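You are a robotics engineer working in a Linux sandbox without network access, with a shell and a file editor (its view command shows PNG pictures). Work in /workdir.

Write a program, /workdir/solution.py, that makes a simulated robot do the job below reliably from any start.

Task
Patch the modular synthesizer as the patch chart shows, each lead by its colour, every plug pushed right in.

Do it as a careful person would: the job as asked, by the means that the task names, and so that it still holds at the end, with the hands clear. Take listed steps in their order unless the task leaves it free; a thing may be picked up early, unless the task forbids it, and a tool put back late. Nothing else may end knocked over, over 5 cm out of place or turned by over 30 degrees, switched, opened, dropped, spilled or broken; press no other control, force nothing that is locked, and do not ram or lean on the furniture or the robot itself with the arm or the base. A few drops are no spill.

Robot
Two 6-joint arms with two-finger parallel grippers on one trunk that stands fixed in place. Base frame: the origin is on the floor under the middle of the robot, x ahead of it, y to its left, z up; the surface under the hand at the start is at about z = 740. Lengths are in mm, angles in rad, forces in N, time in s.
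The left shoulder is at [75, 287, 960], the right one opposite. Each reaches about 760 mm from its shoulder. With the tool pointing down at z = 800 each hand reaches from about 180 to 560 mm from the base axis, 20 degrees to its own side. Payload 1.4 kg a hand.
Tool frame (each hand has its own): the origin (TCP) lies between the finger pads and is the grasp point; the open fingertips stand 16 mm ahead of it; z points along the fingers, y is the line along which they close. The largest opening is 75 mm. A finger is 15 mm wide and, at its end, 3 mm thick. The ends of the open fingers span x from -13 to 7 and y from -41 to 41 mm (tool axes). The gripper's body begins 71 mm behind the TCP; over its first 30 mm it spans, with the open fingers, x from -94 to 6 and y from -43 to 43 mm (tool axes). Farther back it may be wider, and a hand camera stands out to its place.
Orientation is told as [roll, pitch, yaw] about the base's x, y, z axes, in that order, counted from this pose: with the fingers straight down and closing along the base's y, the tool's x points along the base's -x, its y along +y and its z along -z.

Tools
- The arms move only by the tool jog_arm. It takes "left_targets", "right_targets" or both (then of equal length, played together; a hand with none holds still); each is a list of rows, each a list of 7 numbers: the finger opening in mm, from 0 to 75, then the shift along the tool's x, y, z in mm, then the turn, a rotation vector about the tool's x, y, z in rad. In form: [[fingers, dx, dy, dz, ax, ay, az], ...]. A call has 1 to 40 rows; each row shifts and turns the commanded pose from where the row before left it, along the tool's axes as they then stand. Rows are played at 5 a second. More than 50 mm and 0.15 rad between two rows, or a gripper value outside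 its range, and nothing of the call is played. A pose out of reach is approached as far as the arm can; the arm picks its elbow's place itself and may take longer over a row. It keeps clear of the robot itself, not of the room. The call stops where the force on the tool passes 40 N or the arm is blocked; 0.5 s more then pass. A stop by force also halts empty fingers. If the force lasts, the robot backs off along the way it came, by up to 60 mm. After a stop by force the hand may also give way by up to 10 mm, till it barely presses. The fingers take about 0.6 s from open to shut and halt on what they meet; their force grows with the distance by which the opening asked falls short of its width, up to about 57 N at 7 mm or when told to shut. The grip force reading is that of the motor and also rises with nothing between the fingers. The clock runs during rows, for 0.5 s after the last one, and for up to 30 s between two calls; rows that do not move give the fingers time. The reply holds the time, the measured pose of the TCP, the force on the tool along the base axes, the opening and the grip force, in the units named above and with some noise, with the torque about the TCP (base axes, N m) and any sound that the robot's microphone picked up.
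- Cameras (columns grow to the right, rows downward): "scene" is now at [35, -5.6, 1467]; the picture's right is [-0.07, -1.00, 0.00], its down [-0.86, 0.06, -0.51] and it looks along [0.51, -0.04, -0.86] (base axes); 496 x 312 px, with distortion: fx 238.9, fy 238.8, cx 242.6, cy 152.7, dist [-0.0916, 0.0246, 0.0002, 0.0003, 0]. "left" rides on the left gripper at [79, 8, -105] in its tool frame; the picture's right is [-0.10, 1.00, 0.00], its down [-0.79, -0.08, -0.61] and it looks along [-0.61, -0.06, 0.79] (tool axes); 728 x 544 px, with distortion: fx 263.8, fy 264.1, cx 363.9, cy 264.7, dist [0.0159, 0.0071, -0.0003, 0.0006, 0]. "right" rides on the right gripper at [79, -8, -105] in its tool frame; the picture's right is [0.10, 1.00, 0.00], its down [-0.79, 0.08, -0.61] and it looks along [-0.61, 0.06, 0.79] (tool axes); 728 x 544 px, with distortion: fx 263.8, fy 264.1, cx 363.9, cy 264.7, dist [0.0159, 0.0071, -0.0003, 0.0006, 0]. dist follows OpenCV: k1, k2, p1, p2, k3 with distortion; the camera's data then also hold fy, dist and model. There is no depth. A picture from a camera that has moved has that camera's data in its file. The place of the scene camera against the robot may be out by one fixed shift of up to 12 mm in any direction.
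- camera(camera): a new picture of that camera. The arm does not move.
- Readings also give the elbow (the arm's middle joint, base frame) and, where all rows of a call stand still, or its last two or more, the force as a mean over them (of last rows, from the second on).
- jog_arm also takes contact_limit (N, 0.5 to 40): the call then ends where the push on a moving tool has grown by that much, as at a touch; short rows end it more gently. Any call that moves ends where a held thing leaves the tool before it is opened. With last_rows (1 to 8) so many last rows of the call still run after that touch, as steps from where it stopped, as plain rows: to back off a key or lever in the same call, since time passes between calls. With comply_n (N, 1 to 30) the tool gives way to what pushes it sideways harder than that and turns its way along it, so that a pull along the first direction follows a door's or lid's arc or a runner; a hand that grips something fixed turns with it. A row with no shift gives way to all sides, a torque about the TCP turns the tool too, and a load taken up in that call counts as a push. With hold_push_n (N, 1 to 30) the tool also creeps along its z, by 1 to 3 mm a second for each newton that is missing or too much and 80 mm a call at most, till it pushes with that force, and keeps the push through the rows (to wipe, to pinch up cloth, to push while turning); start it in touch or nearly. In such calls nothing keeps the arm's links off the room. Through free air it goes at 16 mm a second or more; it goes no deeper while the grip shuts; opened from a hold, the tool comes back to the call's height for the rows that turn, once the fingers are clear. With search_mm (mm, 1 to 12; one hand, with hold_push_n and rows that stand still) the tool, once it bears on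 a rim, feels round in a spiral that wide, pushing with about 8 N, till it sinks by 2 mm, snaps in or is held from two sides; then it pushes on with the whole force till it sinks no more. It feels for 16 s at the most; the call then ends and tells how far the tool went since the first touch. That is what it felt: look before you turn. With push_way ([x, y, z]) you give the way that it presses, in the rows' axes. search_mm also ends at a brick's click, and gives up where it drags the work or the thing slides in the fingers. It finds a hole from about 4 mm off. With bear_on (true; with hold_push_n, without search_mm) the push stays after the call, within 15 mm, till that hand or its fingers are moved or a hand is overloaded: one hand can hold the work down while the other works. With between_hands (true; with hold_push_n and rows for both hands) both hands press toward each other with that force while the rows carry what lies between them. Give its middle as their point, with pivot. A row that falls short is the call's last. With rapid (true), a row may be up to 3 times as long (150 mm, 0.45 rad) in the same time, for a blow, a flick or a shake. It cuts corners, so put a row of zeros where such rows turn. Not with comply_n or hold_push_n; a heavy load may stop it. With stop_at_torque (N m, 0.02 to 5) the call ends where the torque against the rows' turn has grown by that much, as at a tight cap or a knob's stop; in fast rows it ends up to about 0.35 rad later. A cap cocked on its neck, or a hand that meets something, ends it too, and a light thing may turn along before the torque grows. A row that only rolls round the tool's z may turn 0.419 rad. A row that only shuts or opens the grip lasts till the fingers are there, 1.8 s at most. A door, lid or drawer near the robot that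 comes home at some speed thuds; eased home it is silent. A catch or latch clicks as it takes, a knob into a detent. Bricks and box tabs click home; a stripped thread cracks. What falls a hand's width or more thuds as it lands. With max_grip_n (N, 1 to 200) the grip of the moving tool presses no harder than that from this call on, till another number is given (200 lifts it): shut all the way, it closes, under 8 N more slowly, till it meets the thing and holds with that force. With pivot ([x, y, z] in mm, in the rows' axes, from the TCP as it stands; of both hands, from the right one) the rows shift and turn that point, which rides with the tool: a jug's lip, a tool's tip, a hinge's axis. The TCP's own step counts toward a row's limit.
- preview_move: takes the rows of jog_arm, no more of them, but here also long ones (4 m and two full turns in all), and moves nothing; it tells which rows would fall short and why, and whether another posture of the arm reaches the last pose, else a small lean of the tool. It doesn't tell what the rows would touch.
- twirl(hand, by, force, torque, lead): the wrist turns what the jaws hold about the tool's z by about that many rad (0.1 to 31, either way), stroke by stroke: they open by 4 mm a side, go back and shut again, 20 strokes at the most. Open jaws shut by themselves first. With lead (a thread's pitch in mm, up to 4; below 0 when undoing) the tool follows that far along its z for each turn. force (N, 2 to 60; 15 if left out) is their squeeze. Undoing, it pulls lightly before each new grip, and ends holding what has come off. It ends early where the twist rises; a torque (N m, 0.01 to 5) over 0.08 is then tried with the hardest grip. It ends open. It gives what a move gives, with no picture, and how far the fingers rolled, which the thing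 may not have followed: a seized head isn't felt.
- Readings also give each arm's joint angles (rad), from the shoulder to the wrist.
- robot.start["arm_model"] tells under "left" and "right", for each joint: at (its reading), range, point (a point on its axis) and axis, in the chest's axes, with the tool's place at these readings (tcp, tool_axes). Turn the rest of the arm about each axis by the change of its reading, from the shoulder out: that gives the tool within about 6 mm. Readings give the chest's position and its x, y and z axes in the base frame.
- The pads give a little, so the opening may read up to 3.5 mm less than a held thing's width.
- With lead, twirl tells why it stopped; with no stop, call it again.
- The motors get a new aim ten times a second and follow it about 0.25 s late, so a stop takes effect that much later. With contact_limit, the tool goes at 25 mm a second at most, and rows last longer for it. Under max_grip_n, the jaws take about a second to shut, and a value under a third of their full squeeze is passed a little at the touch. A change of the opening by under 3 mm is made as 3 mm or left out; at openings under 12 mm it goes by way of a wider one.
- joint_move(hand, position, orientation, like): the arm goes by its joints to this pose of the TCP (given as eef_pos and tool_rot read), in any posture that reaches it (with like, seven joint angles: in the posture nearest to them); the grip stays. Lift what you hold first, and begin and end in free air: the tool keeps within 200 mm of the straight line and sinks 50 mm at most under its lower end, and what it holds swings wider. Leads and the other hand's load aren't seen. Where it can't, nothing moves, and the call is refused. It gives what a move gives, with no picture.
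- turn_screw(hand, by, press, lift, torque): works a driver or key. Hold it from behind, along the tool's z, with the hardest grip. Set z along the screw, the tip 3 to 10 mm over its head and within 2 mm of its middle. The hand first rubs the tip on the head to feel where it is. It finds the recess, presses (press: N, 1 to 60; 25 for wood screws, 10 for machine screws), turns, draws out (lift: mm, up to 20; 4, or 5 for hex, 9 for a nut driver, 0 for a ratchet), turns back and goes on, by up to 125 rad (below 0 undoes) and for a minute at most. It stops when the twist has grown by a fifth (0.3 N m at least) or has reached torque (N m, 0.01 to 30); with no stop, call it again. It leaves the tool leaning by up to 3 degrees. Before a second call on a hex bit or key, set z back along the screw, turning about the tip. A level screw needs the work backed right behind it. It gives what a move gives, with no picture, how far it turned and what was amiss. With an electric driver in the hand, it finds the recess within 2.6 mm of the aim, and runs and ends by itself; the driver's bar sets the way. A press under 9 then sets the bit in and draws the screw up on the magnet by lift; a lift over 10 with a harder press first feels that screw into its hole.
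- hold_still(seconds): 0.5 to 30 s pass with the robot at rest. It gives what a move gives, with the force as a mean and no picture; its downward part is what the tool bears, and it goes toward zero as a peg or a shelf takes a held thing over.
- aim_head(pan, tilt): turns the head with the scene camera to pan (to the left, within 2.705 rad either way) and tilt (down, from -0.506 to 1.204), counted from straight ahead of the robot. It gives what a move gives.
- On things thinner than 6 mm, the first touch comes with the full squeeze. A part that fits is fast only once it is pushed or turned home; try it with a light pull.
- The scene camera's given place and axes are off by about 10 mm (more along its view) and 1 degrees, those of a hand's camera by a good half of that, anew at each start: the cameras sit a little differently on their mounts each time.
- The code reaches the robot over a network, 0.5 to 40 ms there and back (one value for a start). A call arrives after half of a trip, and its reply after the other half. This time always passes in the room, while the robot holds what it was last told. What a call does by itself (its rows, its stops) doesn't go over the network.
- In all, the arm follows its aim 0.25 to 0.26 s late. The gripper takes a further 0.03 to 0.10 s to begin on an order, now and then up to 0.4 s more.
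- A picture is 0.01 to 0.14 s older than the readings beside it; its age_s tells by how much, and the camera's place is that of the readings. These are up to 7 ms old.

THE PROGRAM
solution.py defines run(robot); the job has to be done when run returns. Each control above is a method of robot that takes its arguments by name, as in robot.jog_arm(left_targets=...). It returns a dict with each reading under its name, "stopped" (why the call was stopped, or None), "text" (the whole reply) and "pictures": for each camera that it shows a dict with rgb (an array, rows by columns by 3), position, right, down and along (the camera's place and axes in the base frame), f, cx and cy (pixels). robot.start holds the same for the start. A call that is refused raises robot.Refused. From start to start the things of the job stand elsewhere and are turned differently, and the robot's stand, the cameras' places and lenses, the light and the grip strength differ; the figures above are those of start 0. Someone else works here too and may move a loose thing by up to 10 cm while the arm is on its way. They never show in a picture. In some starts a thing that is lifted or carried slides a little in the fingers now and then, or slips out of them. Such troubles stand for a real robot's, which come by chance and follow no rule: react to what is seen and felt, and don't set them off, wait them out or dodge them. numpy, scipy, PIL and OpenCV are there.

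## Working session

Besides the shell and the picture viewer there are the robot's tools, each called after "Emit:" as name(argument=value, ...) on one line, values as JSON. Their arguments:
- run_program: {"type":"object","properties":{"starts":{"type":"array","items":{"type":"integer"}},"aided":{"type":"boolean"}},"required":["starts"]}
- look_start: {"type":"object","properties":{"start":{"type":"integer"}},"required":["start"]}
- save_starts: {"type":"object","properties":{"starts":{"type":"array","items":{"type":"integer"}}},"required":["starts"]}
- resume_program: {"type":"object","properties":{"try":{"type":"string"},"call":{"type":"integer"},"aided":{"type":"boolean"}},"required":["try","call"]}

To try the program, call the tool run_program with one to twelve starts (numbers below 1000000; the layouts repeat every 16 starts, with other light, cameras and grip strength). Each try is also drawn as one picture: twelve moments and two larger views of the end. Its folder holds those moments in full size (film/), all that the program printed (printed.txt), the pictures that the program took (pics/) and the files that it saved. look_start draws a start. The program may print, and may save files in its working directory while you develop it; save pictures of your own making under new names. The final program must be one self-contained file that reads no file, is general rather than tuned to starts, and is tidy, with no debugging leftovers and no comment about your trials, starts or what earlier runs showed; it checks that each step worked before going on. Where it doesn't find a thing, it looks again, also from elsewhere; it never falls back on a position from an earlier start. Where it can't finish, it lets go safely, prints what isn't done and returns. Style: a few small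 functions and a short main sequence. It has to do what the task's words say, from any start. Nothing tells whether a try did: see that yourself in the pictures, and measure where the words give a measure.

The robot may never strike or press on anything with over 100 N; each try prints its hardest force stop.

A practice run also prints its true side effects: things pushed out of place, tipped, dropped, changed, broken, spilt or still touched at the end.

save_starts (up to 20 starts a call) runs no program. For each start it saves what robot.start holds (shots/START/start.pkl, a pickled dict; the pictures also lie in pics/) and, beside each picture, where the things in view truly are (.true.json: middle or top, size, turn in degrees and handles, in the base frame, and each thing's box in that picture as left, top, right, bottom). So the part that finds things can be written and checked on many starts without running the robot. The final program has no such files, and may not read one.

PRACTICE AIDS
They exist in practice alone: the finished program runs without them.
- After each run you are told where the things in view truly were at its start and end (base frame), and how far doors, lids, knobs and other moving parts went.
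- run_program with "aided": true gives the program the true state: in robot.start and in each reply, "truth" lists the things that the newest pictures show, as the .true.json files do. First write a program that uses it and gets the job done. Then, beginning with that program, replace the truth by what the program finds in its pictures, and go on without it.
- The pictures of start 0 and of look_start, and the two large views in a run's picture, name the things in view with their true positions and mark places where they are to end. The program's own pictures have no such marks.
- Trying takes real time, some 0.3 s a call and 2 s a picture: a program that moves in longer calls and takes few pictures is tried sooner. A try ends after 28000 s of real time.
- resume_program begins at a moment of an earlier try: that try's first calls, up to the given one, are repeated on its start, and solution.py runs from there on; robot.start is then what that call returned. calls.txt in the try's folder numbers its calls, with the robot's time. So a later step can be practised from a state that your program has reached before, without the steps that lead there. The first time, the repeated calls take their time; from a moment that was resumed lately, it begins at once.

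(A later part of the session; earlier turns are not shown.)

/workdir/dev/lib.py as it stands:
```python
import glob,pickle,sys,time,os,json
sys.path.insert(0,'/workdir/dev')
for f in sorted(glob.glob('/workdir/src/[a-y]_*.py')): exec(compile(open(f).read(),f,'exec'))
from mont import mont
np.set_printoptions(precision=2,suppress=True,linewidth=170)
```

Emit:
run_program(starts=[48000,7713,90210,333331,51236,600005,12343,777768,424250,8205,150014,999999])

```text
start 48000: the program ran to its end; ended at 1653 s after 598 calls; force stops 0; side effects: none; picture: runs/061_start48000/film.png
truly, at the start (base frame, mm): red patch lead middle [386.0, -170.0, 743.0]; red plug middle [430.0, -256.0, 745.0], turned -166.0 degrees; red plug middle [389.0, -267.0, 745.0], turned -166.0 degrees; yellow patch lead middle [354.0, 64.0, 745.0]; yellow plug middle [288.0, 134.0, 746.0], turned 31.0 degrees; yellow plug middle [325.0, 157.0, 745.0], turned 30.0 degrees; blue patch lead middle [688.0, 13.0, 743.0]; blue plug middle [700.0, -83.0, 745.0], turned 175.0 degrees; blue plug middle [658.0, -80.0, 745.0], turned 175.0 degrees; green patch lead middle [353.0, 40.0, 744.0]; green plug middle [379.0, 137.0, 746.0], turned -26.0 degrees; green plug middle [409.0, 115.0, 746.0], turned -23.0 degrees; pink patch lead middle [312.0, 35.0, 745.0]; pink plug middle [326.0, -61.0, 746.0], turned 179.0 degrees; pink plug middle [293.0, -59.0, 745.0], turned -178.0 degrees; roller cap middle [310.0, 346.0, 746.0], turned -90.0 degrees
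truly, at the end (base frame, mm): red patch lead middle [490.0, 93.0, 819.0]; red plug middle [499.0, 144.0, 801.0], turned 86.0 degrees; red plug middle [525.0, 41.0, 801.0], turned 124.0 degrees; yellow patch lead middle [490.0, 25.0, 826.0]; yellow plug middle [494.0, 105.0, 801.0], turned 59.0 degrees; yellow plug middle [515.0, -39.0, 801.0], turned 97.0 degrees; blue patch lead middle [509.0, -54.0, 831.0]; blue plug middle [485.0, 25.0, 801.0], turned 60.0 degrees; blue plug middle [506.0, -118.0, 801.0], turned 0.0 degrees; green patch lead middle [486.0, -123.0, 828.0]; green plug middle [461.0, -173.0, 801.0], turned 51.0 degrees; green plug middle [466.0, -134.0, 801.0], turned 22.0 degrees; pink patch lead middle [491.0, -122.0, 882.0]; pink plug middle [475.0, -54.0, 801.0], turned 46.0 degrees; pink plug middle [497.0, -198.0, 801.0], turned 161.0 degrees; speed knob middle [308.0, 515.0, 748.0], turned -40.0 degrees
The red lead is plugged in.
The yellow lead is plugged in.
The blue lead is plugged in.
The pink lead is plugged in.
The green lead is plugged in.

start 7713: the program ran to its end; ended at 1446 s after 478 calls; force stops 0; side effects: none; picture: runs/061_start7713/film.png
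truly, at the start (base frame, mm): red patch lead middle [388.0, -167.0, 743.0]; red plug middle [406.0, -262.0, 745.0], turned 178.0 degrees; red plug middle [364.0, -261.0, 745.0], turned 178.0 degrees; yellow patch lead middle [347.0, -24.0, 743.0]; yellow plug middle [348.0, 73.0, 745.0], turned -14.0 degrees; yellow plug middle [389.0, 63.0, 745.0], turned -14.0 degrees; blue patch lead middle [624.0, -79.0, 743.0]; blue plug middle [678.0, -160.0, 745.0], turned -158.0 degrees; blue plug middle [639.0, -175.0, 745.0], turned -158.0 degrees; green patch lead middle [443.0, 138.0, 765.0]; green plug middle [487.0, 208.0, 745.0], turned -32.0 degrees; green plug middle [522.0, 185.0, 745.0], turned -32.0 degrees; pink patch lead middle [288.0, -70.0, 743.0]; pink plug middle [312.0, -164.0, 745.0], turned -177.0 degrees; pink plug middle [270.0, -165.0, 745.0], turned -178.0 degrees; roller cap middle [310.0, 296.0, 746.0], turned -90.0 degrees
truly, at the end (base frame, mm): red patch lead middle [528.0, 37.0, 885.0]; red plug middle [520.0, -14.0, 801.0], turned 4.0 degrees; red plug middle [483.0, 86.0, 801.0], turned 87.0 degrees; yellow patch lead middle [503.0, -39.0, 840.0]; yellow plug middle [482.0, 46.0, 801.0], turned 74.0 degrees; yellow plug middle [520.0, -94.0, 801.0], turned 116.0 degrees; blue patch lead middle [519.0, -112.0, 842.0]; blue plug middle [482.0, -33.0, 801.0], turned 50.0 degrees; blue plug middle [519.0, -174.0, 801.0], turned 27.0 degrees; green patch lead middle [504.0, -170.0, 847.0]; green plug middle [481.0, -193.0, 801.0], turned -167.0 degrees; green plug middle [480.0, -233.0, 801.0], turned -16.0 degrees; pink patch lead middle [508.0, -198.0, 842.0]; pink plug middle [481.0, -114.0, 801.0], turned 42.0 degrees; pink plug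 middle [518.0, -254.0, 801.0], turned 104.0 degrees; speed knob middle [308.0, 465.0, 748.0], turned -40.0 degrees
The red lead is plugged in.
The yellow lead is plugged in.
The blue lead is plugged in.
The pink lead is plugged in.
The green lead is plugged in.

start 90210: the program ran to its end; ended at 1626 s after 551 calls; force stops 0; side effects: none; picture: runs/061_start90210/film.png
truly, at the start (base frame, mm): red patch lead middle [440.0, -221.0, 742.0]; red plug middle [503.0, -295.0, 745.0], turned -152.0 degrees; red plug middle [466.0, -315.0, 745.0], turned -152.0 degrees; yellow patch lead middle [321.0, 42.0, 743.0]; yellow plug middle [289.0, 134.0, 745.0], turned 7.0 degrees; yellow plug middle [330.0, 139.0, 745.0], turned 7.0 degrees; blue patch lead middle [694.0, -53.0, 743.0]; blue plug middle [679.0, -151.0, 745.0], turned 152.0 degrees; blue plug middle [642.0, -132.0, 745.0], turned 152.0 degrees; green patch lead middle [384.0, 88.0, 743.0]; green plug middle [362.0, 183.0, 745.0], turned 0.0 degrees; green plug middle [404.0, 183.0, 745.0], turned 0.0 degrees; pink patch lead middle [303.0, -111.0, 743.0]; pink plug middle [345.0, -199.0, 745.0], turned -167.0 degrees; pink plug middle [304.0, -209.0, 745.0], turned -167.0 degrees; roller cap middle [310.0, 296.0, 746.0], turned -90.0 degrees
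truly, at the end (base frame, mm): red patch lead middle [532.0, 105.0, 872.0]; red plug middle [474.0, 140.0, 801.0], turned 90.0 degrees; red plug middle [512.0, 40.0, 801.0], turned -169.0 degrees; yellow patch lead middle [530.0, 35.0, 872.0]; yellow plug middle [513.0, -40.0, 801.0], turned 59.0 degrees; yellow plug middle [474.0, 100.0, 801.0], turned 82.0 degrees; blue patch lead middle [525.0, -41.0, 876.0]; blue plug middle [514.0, -120.0, 801.0], turned 84.0 degrees; blue plug middle [474.0, 20.0, 801.0], turned 12.0 degrees; green patch lead middle [451.0, -161.0, 814.0]; green plug middle [476.0, -140.0, 801.0], turned 54.0 degrees; green plug middle [476.0, -180.0, 801.0], turned 75.0 degrees; pink patch lead middle [529.0, -121.0, 874.0]; pink plug middle [514.0, -200.0, 801.0], turned 107.0 degrees; pink plug middle [475.0, -60.0, 801.0], turned 96.0 degrees; speed knob middle [308.0, 465.0, 748.0], turned -40.0 degrees
The red lead is plugged in.
The yellow lead is plugged in.
The blue lead is plugged in.
The pink lead is plugged in.
The green lead is plugged in.

start 333331: the program ran to its end; ended at 1363 s after 457 calls; force stops 0; side effects: none; picture: runs/061_start333331/film.png
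truly, at the start (base frame, mm): red patch lead middle [471.0, -162.0, 743.0]; red plug middle [468.0, -257.0, 746.0], turned 167.0 degrees; red plug middle [434.0, -250.0, 745.0], turned 171.0 degrees; yellow patch lead middle [260.0, 160.0, 742.0]; yellow plug middle [288.0, 253.0, 745.0], turned -29.0 degrees; yellow plug middle [325.0, 232.0, 745.0], turned -29.0 degrees; blue patch lead middle [513.0, -146.0, 743.0]; blue plug middle [560.0, -230.0, 745.0], turned -163.0 degrees; blue plug middle [523.0, -242.0, 745.0], turned -164.0 degrees; green patch lead middle [419.0, 107.0, 743.0]; green plug middle [373.0, 192.0, 745.0], turned 16.0 degrees; green plug middle [413.0, 204.0, 745.0], turned 16.0 degrees; pink patch lead middle [331.0, -151.0, 743.0]; pink plug middle [329.0, -248.0, 745.0], turned 167.0 degrees; pink plug middle [288.0, -238.0, 745.0], turned 167.0 degrees; roller cap middle [310.0, 346.0, 746.0], turned -90.0 degrees
truly, at the end (base frame, mm): red patch lead middle [543.0, 179.0, 861.0]; red plug middle [516.0, 121.0, 801.0], turned 107.0 degrees; red plug middle [480.0, 222.0, 801.0], turned 114.0 degrees; yellow patch lead middle [499.0, 112.0, 884.0]; yellow plug middle [514.0, 42.0, 801.0], turned -26.0 degrees; yellow plug middle [479.0, 182.0, 801.0], turned 90.0 degrees; blue patch lead middle [526.0, 19.0, 837.0]; blue plug middle [477.0, 102.0, 801.0], turned 131.0 degrees; blue plug middle [512.0, -38.0, 801.0], turned 45.0 degrees; green patch lead middle [491.0, -47.0, 827.0]; green plug middle [474.0, -58.0, 801.0], turned 162.0 degrees; green plug middle [473.0, -98.0, 801.0], turned 102.0 degrees; pink patch lead middle [534.0, -39.0, 864.0]; pink plug middle [510.0, -118.0, 801.0], turned 117.0 degrees; pink plug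 middle [475.0, 22.0, 801.0], turned 106.0 degrees; speed knob middle [308.0, 515.0, 748.0], turned -40.0 degrees
The red lead is plugged in.
The yellow lead is plugged in.
The blue lead is plugged in.
The pink lead is plugged in.
The green lead is plugged in.

start 51236: the program ran to its end; ended at 1306 s after 453 calls; force stops 0; side effects: none; picture: runs/061_start51236/film.png
truly, at the start (base frame, mm): red patch lead middle [412.0, 19.0, 743.0]; red plug middle [405.0, -77.0, 745.0], turned 163.0 degrees; red plug middle [365.0, -65.0, 745.0], turned 164.0 degrees; yellow patch lead middle [339.0, 203.0, 743.0]; yellow plug middle [352.0, 299.0, 745.0], turned -20.0 degrees; yellow plug middle [391.0, 284.0, 745.0], turned -20.0 degrees; blue patch lead middle [698.0, -86.0, 743.0]; blue plug middle [683.0, -184.0, 745.0], turned 155.0 degrees; green patch lead middle [376.0, 103.0, 743.0]; green plug middle [381.0, 200.0, 745.0], turned -15.0 degrees; green plug middle [421.0, 189.0, 745.0], turned -15.0 degrees; pink patch lead middle [505.0, -181.0, 743.0]; pink plug middle [469.0, -271.0, 745.0], turned 146.0 degrees; pink plug middle [434.0, -248.0, 745.0], turned 146.0 degrees; roller cap middle [310.0, 346.0, 746.0], turned -90.0 degrees; reel nut middle [375.0, 360.0, 748.0], turned -90.0 degrees
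truly, at the end (base frame, mm): red patch lead middle [562.0, 149.0, 864.0]; red plug middle [538.0, 81.0, 801.0], turned 78.0 degrees; red plug middle [498.0, 181.0, 801.0], turned 79.0 degrees; yellow patch lead middle [506.0, 64.0, 827.0]; yellow plug middle [499.0, 141.0, 801.0], turned 79.0 degrees; yellow plug middle [539.0, 1.0, 801.0], turned 94.0 degrees; blue patch lead middle [544.0, 0.0, 882.0]; blue plug middle [540.0, -79.0, 801.0], turned 41.0 degrees; blue plug middle [500.0, 61.0, 801.0], turned 67.0 degrees; green patch lead middle [480.0, -127.0, 818.0]; green plug middle [503.0, -99.0, 801.0], turned 50.0 degrees; green plug middle [504.0, -139.0, 801.0], turned 82.0 degrees; pink patch lead middle [536.0, -92.0, 826.0]; pink plug middle [502.0, -19.0, 801.0], turned 75.0 degrees; pink plug middle [542.0, -159.0, 801.0], turned 58.0 degrees; speed knob middle [308.0, 515.0, 748.0], turned -40.0 degrees
The red lead is plugged in.
The yellow lead is plugged in.
The blue lead is plugged in.
The pink lead is plugged in.
The green lead is plugged in.

start 600005: the program ran to its end; ended at 1302 s after 445 calls; force stops 0; side effects: none; picture: runs/061_start600005/film.png
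truly, at the start (base frame, mm): red patch lead middle [466.0, -186.0, 742.0]; red plug middle [481.0, -282.0, 745.0], turned 176.0 degrees; red plug middle [439.0, -279.0, 745.0], turned 176.0 degrees; yellow patch lead middle [387.0, 193.0, 743.0]; yellow plug middle [361.0, 286.0, 745.0], turned 3.0 degrees; yellow plug middle [403.0, 289.0, 745.0], turned 3.0 degrees; blue patch lead middle [662.0, -101.0, 743.0]; blue plug middle [681.0, -197.0, 745.0], turned 179.0 degrees; green patch lead middle [383.0, -4.0, 744.0]; green plug middle [387.0, 94.0, 745.0], turned -15.0 degrees; green plug middle [428.0, 82.0, 745.0], turned -15.0 degrees; pink patch lead middle [350.0, -50.0, 743.0]; pink plug middle [321.0, -142.0, 745.0], turned 152.0 degrees; pink plug middle [285.0, -122.0, 745.0], turned 151.0 degrees; roller cap middle [310.0, 346.0, 746.0], turned -90.0 degrees; modular synthesizer middle [525.0, -19.0, 770.0], turned -90.0 degrees
truly, at the end (base frame, mm): red patch lead middle [536.0, 117.0, 824.0]; red plug middle [486.0, 157.0, 801.0], turned 25.0 degrees; red plug middle [528.0, 59.0, 801.0], turned 115.0 degrees; yellow patch lead middle [499.0, 40.0, 829.0]; yellow plug middle [487.0, 117.0, 801.0], turned 73.0 degrees; yellow plug middle [531.0, -21.0, 801.0], turned 99.0 degrees; blue patch lead middle [542.0, -26.0, 878.0]; blue plug middle [534.0, -101.0, 801.0], turned 77.0 degrees; blue plug middle [490.0, 37.0, 801.0], turned 63.0 degrees; green patch lead middle [510.0, -134.0, 823.0]; green plug middle [498.0, -163.0, 801.0], turned 147.0 degrees; green plug middle [497.0, -123.0, 801.0], turned -10.0 degrees; pink patch lead middle [523.0, -94.0, 846.0]; pink plug middle [493.0, -42.0, 801.0], turned 31.0 degrees; pink plug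 middle [537.0, -181.0, 801.0], turned 116.0 degrees; roller cap middle [310.0, 450.0, 746.0], turned -90.0 degrees
The red lead is plugged in.
The yellow lead is plugged in.
The blue lead is plugged in.
The pink lead is plugged in.
The green lead is plugged in.

start 12343: the program ran to its end; ended at 1246 s after 431 calls; force stops 0; side effects: none; picture: runs/061_start12343/film.png
truly, at the start (base frame, mm): red patch lead middle [455.0, -196.0, 743.0]; red plug middle [503.0, -280.0, 745.0], turned -163.0 degrees; red plug middle [463.0, -293.0, 745.0], turned -163.0 degrees; yellow patch lead middle [315.0, 93.0, 743.0]; yellow plug middle [287.0, 186.0, 745.0], turned 4.0 degrees; yellow plug middle [329.0, 189.0, 745.0], turned 4.0 degrees; blue patch lead middle [686.0, -91.0, 743.0]; blue plug middle [688.0, -189.0, 745.0], turned 169.0 degrees; blue plug middle [647.0, -181.0, 745.0], turned 169.0 degrees; green patch lead middle [360.0, -25.0, 743.0]; green plug middle [359.0, 73.0, 745.0], turned -11.0 degrees; green plug middle [400.0, 64.0, 745.0], turned -11.0 degrees; pink patch lead middle [423.0, -162.0, 744.0]; pink plug middle [384.0, -251.0, 746.0], turned 147.0 degrees; pink plug middle [352.0, -228.0, 745.0], turned 144.0 degrees; roller cap middle [310.0, 346.0, 746.0], turned -90.0 degrees
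truly, at the end (base frame, mm): red patch lead middle [560.0, 150.0, 832.0]; red plug middle [499.0, 204.0, 801.0], turned 87.0 degrees; red plug middle [537.0, 104.0, 801.0], turned 59.0 degrees; yellow patch lead middle [525.0, 85.0, 856.0]; yellow plug middle [499.0, 165.0, 801.0], turned 74.0 degrees; yellow plug middle [537.0, 24.0, 801.0], turned 127.0 degrees; blue patch lead middle [553.0, 19.0, 875.0]; blue plug middle [537.0, -56.0, 801.0], turned 78.0 degrees; blue plug middle [499.0, 84.0, 801.0], turned 58.0 degrees; green patch lead middle [504.0, -111.0, 890.0]; green plug middle [499.0, -76.0, 801.0], turned 49.0 degrees; green plug middle [499.0, -116.0, 801.0], turned 115.0 degrees; pink patch lead middle [494.0, -72.0, 834.0]; pink plug middle [499.0, 4.0, 801.0], turned 63.0 degrees; pink plug middle [537.0, -136.0, 801.0], turned 117.0 degrees; speed knob middle [308.0, 515.0, 748.0], turned -40.0 degrees
The red lead is plugged in.
The yellow lead is plugged in.
The blue lead is plugged in.
The pink lead is plugged in.
The green lead is plugged in.

start 777768: the program ran to its end; ended at 1312 s after 447 calls; force stops 0; side effects: none; picture: runs/061_start777768/film.png
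truly, at the start (base frame, mm): red patch lead middle [402.0, -123.0, 743.0]; red plug middle [424.0, -217.0, 745.0], turned -179.0 degrees; red plug middle [382.0, -218.0, 745.0], turned -179.0 degrees; yellow patch lead middle [276.0, 141.0, 743.0]; yellow plug middle [274.0, 238.0, 745.0], turned -11.0 degrees; yellow plug middle [315.0, 230.0, 745.0], turned -11.0 degrees; blue patch lead middle [665.0, 36.0, 743.0]; blue plug middle [686.0, -59.0, 745.0], turned -180.0 degrees; green patch lead middle [294.0, 52.0, 744.0]; green plug middle [270.0, 145.0, 746.0], turned 1.0 degrees; green plug middle [313.0, 149.0, 745.0], turned 1.0 degrees; pink patch lead middle [349.0, -47.0, 743.0]; pink plug middle [351.0, -144.0, 745.0], turned 169.0 degrees; pink plug middle [310.0, -136.0, 745.0], turned 169.0 degrees; roller cap middle [310.0, 346.0, 746.0], turned -90.0 degrees; reel nut middle [375.0, 360.0, 748.0], turned -90.0 degrees
truly, at the end (base frame, mm): red patch lead middle [506.0, 98.0, 818.0]; red plug middle [543.0, 48.0, 801.0], turned 122.0 degrees; yellow patch lead middle [547.0, 41.0, 882.0]; yellow plug middle [537.0, -32.0, 801.0], turned 80.0 degrees; yellow plug middle [510.0, 110.0, 801.0], turned 69.0 degrees; blue patch lead middle [543.0, -38.0, 882.0]; blue plug middle [531.0, -112.0, 801.0], turned 77.0 degrees; blue plug middle [504.0, 30.0, 801.0], turned 68.0 degrees; green patch lead middle [512.0, -125.0, 833.0]; green plug middle [492.0, -129.0, 801.0], turned 151.0 degrees; green plug middle [489.0, -169.0, 801.0], turned 110.0 degrees; pink patch lead middle [509.0, -124.0, 879.0]; pink plug middle [498.0, -49.0, 801.0], turned 45.0 degrees; pink plug middle [525.0, -192.0, 801.0], turned 98.0 degrees; speed knob middle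 [308.0, 515.0, 748.0], turned -40.0 degrees; head cover middle [370.0, 560.0, 752.0], turned -96.0 degrees
The red lead is plugged in.
The yellow lead is plugged in.
The blue lead is plugged in.
The pink lead is plugged in.
The green lead is plugged in.

start 424250: the program ran to its end; ended at 1314 s after 454 calls; force stops 1, the hardest at 40 N; side effects: none; picture: runs/061_start424250/film.png
truly, at the start (base frame, mm): red patch lead middle [459.0, -187.0, 743.0]; red plug middle [494.0, -276.0, 745.0], turned -171.0 degrees; red plug middle [453.0, -284.0, 745.0], turned -170.0 degrees; yellow patch lead middle [323.0, 171.0, 743.0]; yellow plug middle [296.0, 264.0, 745.0], turned 4.0 degrees; yellow plug middle [338.0, 267.0, 745.0], turned 4.0 degrees; blue patch lead middle [656.0, -50.0, 743.0]; blue plug middle [691.0, -141.0, 745.0], turned -171.0 degrees; blue plug middle [649.0, -147.0, 745.0], turned -171.0 degrees; green patch lead middle [355.0, 73.0, 743.0]; green plug middle [373.0, 168.0, 745.0], turned -20.0 degrees; green plug middle [407.0, 154.0, 745.0], turned -23.0 degrees; pink patch lead middle [380.0, -155.0, 743.0]; pink plug middle [347.0, -247.0, 745.0], turned 148.0 degrees; pink plug middle [311.0, -224.0, 745.0], turned 148.0 degrees; modular synthesizer middle [533.0, 32.0, 770.0], turned -95.0 degrees
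truly, at the end (base frame, mm): red patch lead middle [569.0, 157.0, 830.0]; red plug middle [510.0, 213.0, 801.0], turned 89.0 degrees; red plug middle [540.0, 110.0, 801.0], turned 55.0 degrees; yellow patch lead middle [541.0, 102.0, 884.0]; yellow plug middle [534.0, 31.0, 801.0], turned 73.0 degrees; yellow plug middle [507.0, 173.0, 801.0], turned 76.0 degrees; blue patch lead middle [520.0, 5.0, 846.0]; blue plug middle [501.0, 93.0, 801.0], turned 43.0 degrees; blue plug middle [528.0, -49.0, 801.0], turned 63.0 degrees; green patch lead middle [503.0, -101.0, 891.0]; green plug middle [486.0, -106.0, 801.0], turned 43.0 degrees; green plug middle [489.0, -66.0, 801.0], turned 48.0 degrees; pink patch lead middle [503.0, -69.0, 830.0]; pink plug middle [495.0, 13.0, 801.0], turned 56.0 degrees; pink plug middle [522.0, -129.0, 801.0], turned 117.0 degrees; speed knob middle [308.0, 515.0, 748.0], turned -40.0 degrees
The red lead is plugged in.
The yellow lead is plugged in.
The blue lead is plugged in.
The pink lead is plugged in.
The green lead is plugged in.

start 8205: the program ran to its end; ended at 1338 s after 465 calls; force stops 0; side effects: none; picture: runs/061_start8205/film.png
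truly, at the start (base frame, mm): red patch lead middle [342.0, -51.0, 743.0]; red plug middle [414.0, -117.0, 745.0], turned -145.0 degrees; red plug middle [379.0, -141.0, 745.0], turned -145.0 degrees; yellow patch lead middle [393.0, 199.0, 743.0]; yellow plug middle [351.0, 287.0, 745.0], turned 13.0 degrees; yellow plug middle [392.0, 296.0, 745.0], turned 13.0 degrees; blue patch lead middle [674.0, 16.0, 743.0]; blue plug middle [695.0, -79.0, 745.0], turned -180.0 degrees; blue plug middle [653.0, -79.0, 745.0], turned -180.0 degrees; green patch lead middle [436.0, 23.0, 743.0]; green plug middle [374.0, 98.0, 745.0], turned 27.0 degrees; green plug middle [411.0, 117.0, 745.0], turned 27.0 degrees; pink patch lead middle [417.0, -200.0, 743.0]; pink plug middle [406.0, -297.0, 745.0], turned 162.0 degrees; pink plug middle [366.0, -283.0, 745.0], turned 162.0 degrees; modular synthesizer middle [525.0, -30.0, 770.0], turned -92.0 degrees
truly, at the end (base frame, mm): red patch lead middle [491.0, 91.0, 826.0]; red plug middle [492.0, 152.0, 801.0], turned 93.0 degrees; red plug middle [526.0, 50.0, 801.0], turned 119.0 degrees; yellow patch lead middle [511.0, 27.0, 847.0]; yellow plug middle [490.0, 112.0, 801.0], turned 70.0 degrees; yellow plug middle [524.0, -30.0, 801.0], turned 113.0 degrees; blue patch lead middle [485.0, -44.0, 827.0]; blue plug middle [488.0, 32.0, 801.0], turned 40.0 degrees; blue plug middle [521.0, -110.0, 801.0], turned 84.0 degrees; green patch lead middle [515.0, -138.0, 855.0]; green plug middle [482.0, -128.0, 801.0], turned 145.0 degrees; green plug middle [481.0, -168.0, 801.0], turned 150.0 degrees; pink patch lead middle [511.0, -117.0, 831.0]; pink plug middle [485.0, -48.0, 801.0], turned 67.0 degrees; pink plug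 middle [518.0, -190.0, 801.0], turned 14.0 degrees; speed knob middle [308.0, 515.0, 748.0], turned -40.0 degrees
The red lead is plugged in.
The yellow lead is plugged in.
The blue lead is plugged in.
The pink lead is plugged in.
The green lead is plugged in.

start 150014: the program ran to its end; ended at 2652 s after 902 calls; force stops 0; side effects: none; picture: runs/061_start150014/film.png
truly, at the start (base frame, mm): red patch lead middle [565.0, 161.0, 743.0]; red plug middle [609.0, 74.0, 745.0], turned -165.0 degrees; red plug middle [568.0, 64.0, 745.0], turned -167.0 degrees; yellow patch lead middle [351.0, 203.0, 747.0]; yellow plug middle [255.0, 221.0, 745.0], turned 64.0 degrees; yellow plug middle [273.0, 259.0, 746.0], turned 64.0 degrees; blue patch lead middle [586.0, 431.0, 743.0]; blue plug middle [671.0, 385.0, 745.0], turned -131.0 degrees; blue plug middle [644.0, 353.0, 745.0], turned -131.0 degrees; green patch lead middle [326.0, 420.0, 743.0]; green plug middle [232.0, 441.0, 745.0], turned 62.0 degrees; green plug middle [248.0, 479.0, 745.0], turned 66.0 degrees; pink patch lead middle [342.0, 224.0, 743.0]; pink plug middle [407.0, 151.0, 745.0], turned -150.0 degrees; pink plug middle [371.0, 130.0, 745.0], turned -150.0 degrees; modular synthesizer middle [487.0, 326.0, 770.0], turned -40.0 degrees
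truly, at the end (base frame, mm): red patch lead middle [365.0, 423.0, 833.0]; red plug middle [319.0, 397.0, 801.0], turned -95.0 degrees; red plug middle [421.0, 366.0, 801.0], turned -109.0 degrees; yellow patch lead middle [421.0, 349.0, 829.0]; yellow plug middle [350.0, 373.0, 801.0], turned -115.0 degrees; yellow plug middle [485.0, 317.0, 801.0], turned -171.0 degrees; blue patch lead middle [495.0, 318.0, 880.0]; blue plug middle [548.0, 268.0, 801.0], turned 113.0 degrees; blue plug middle [414.0, 324.0, 801.0], turned -116.0 degrees; green patch lead middle [590.0, 233.0, 871.0]; green plug middle [572.0, 201.0, 801.0], turned 93.0 degrees; green plug middle [540.0, 226.0, 801.0], turned 95.0 degrees; pink patch lead middle [559.0, 247.0, 830.0]; pink plug middle [477.0, 275.0, 801.0], turned 105.0 degrees; pink plug middle [611.0, 219.0, 801.0], turned 24.0 degrees; full reel middle [191.0, 572.0, 746.0], turned -45.0 degrees
The red lead is plugged in.
The yellow lead is plugged in.
The blue lead is plugged in.
The pink lead is plugged in.
The green lead is plugged in.

start 999999: the program ran to its end; ended at 1464 s after 502 calls; force stops 0; side effects: none; picture: runs/061_start999999/film.png
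truly, at the start (base frame, mm): red patch lead middle [473.0, -153.0, 743.0]; red plug middle [503.0, -247.0, 745.0], turned -179.0 degrees; red plug middle [461.0, -247.0, 745.0], turned -179.0 degrees; yellow patch lead middle [402.0, 212.0, 743.0]; yellow plug middle [334.0, 281.0, 745.0], turned 32.0 degrees; yellow plug middle [369.0, 304.0, 745.0], turned 32.0 degrees; blue patch lead middle [669.0, -87.0, 743.0]; blue plug middle [690.0, -182.0, 745.0], turned -180.0 degrees; green patch lead middle [408.0, 105.0, 743.0]; green plug middle [362.0, 192.0, 745.0], turned 15.0 degrees; green plug middle [405.0, 202.0, 746.0], turned 14.0 degrees; pink patch lead middle [395.0, -188.0, 743.0]; pink plug middle [409.0, -284.0, 745.0], turned 177.0 degrees; pink plug middle [368.0, -281.0, 745.0], turned 177.0 degrees; roller cap middle [310.0, 346.0, 746.0], turned -90.0 degrees; reel nut middle [375.0, 360.0, 748.0], turned -90.0 degrees
truly, at the end (base frame, mm): red patch lead middle [560.0, 162.0, 840.0]; red plug middle [488.0, 206.0, 801.0], turned 91.0 degrees; red plug middle [533.0, 109.0, 801.0], turned 63.0 degrees; yellow patch lead middle [537.0, 111.0, 880.0]; yellow plug middle [539.0, 29.0, 801.0], turned 74.0 degrees; yellow plug middle [491.0, 166.0, 801.0], turned -143.0 degrees; blue patch lead middle [543.0, 24.0, 884.0]; blue plug middle [545.0, -51.0, 801.0], turned 61.0 degrees; blue plug middle [497.0, 86.0, 801.0], turned 69.0 degrees; green patch lead middle [529.0, -65.0, 831.0]; green plug middle [509.0, -74.0, 801.0], turned 179.0 degrees; green plug middle [512.0, -113.0, 801.0], turned 117.0 degrees; pink patch lead middle [526.0, -66.0, 881.0]; pink plug middle [503.0, 6.0, 801.0], turned 47.0 degrees; pink plug middle [551.0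, -131.0, 801.0], turned 113.0 degrees; speed knob middle [308.0, 515.0, 748.0], turned -40.0 degrees
The red lead is plugged in.
The yellow lead is plugged in.
The blue lead is plugged in.
The pink lead is plugged in.
The green lead is plugged in.
```

```bash
cd /workdir; sed -i "s/\[('059_start214'.*\]:/[('061_start777768',0,510,110,489,-169)]:/" dev/m62.py; python3 dev/m62.py; cmp solution.py dev/sol_059.py && cmp solution.py runs/061_start777768/solution.py && echo "solution.py is the tested file"
```

```text
061_start777768 0 [(np.float64(0.93), '445_left.png', np.float64(0.5)), (np.float64(0.91), '496_left.png', np.float64(0.4)), (np.float64(0.89), '397_left.png', np.float64(0.4)), (np.float64(0.88), '329_left.png', np.float64(0.4)), (np.float64(0.88), '491_left.png', np.float64(0.4)), (np.float64(0.86), '324_left.png', np.float64(-0.4))]
solution.py is the tested file
```

View /workdir/v/a.png

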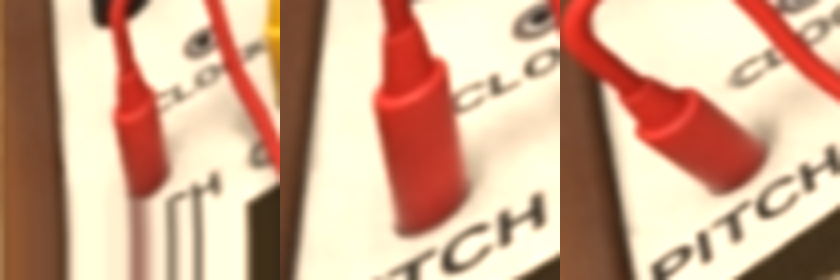

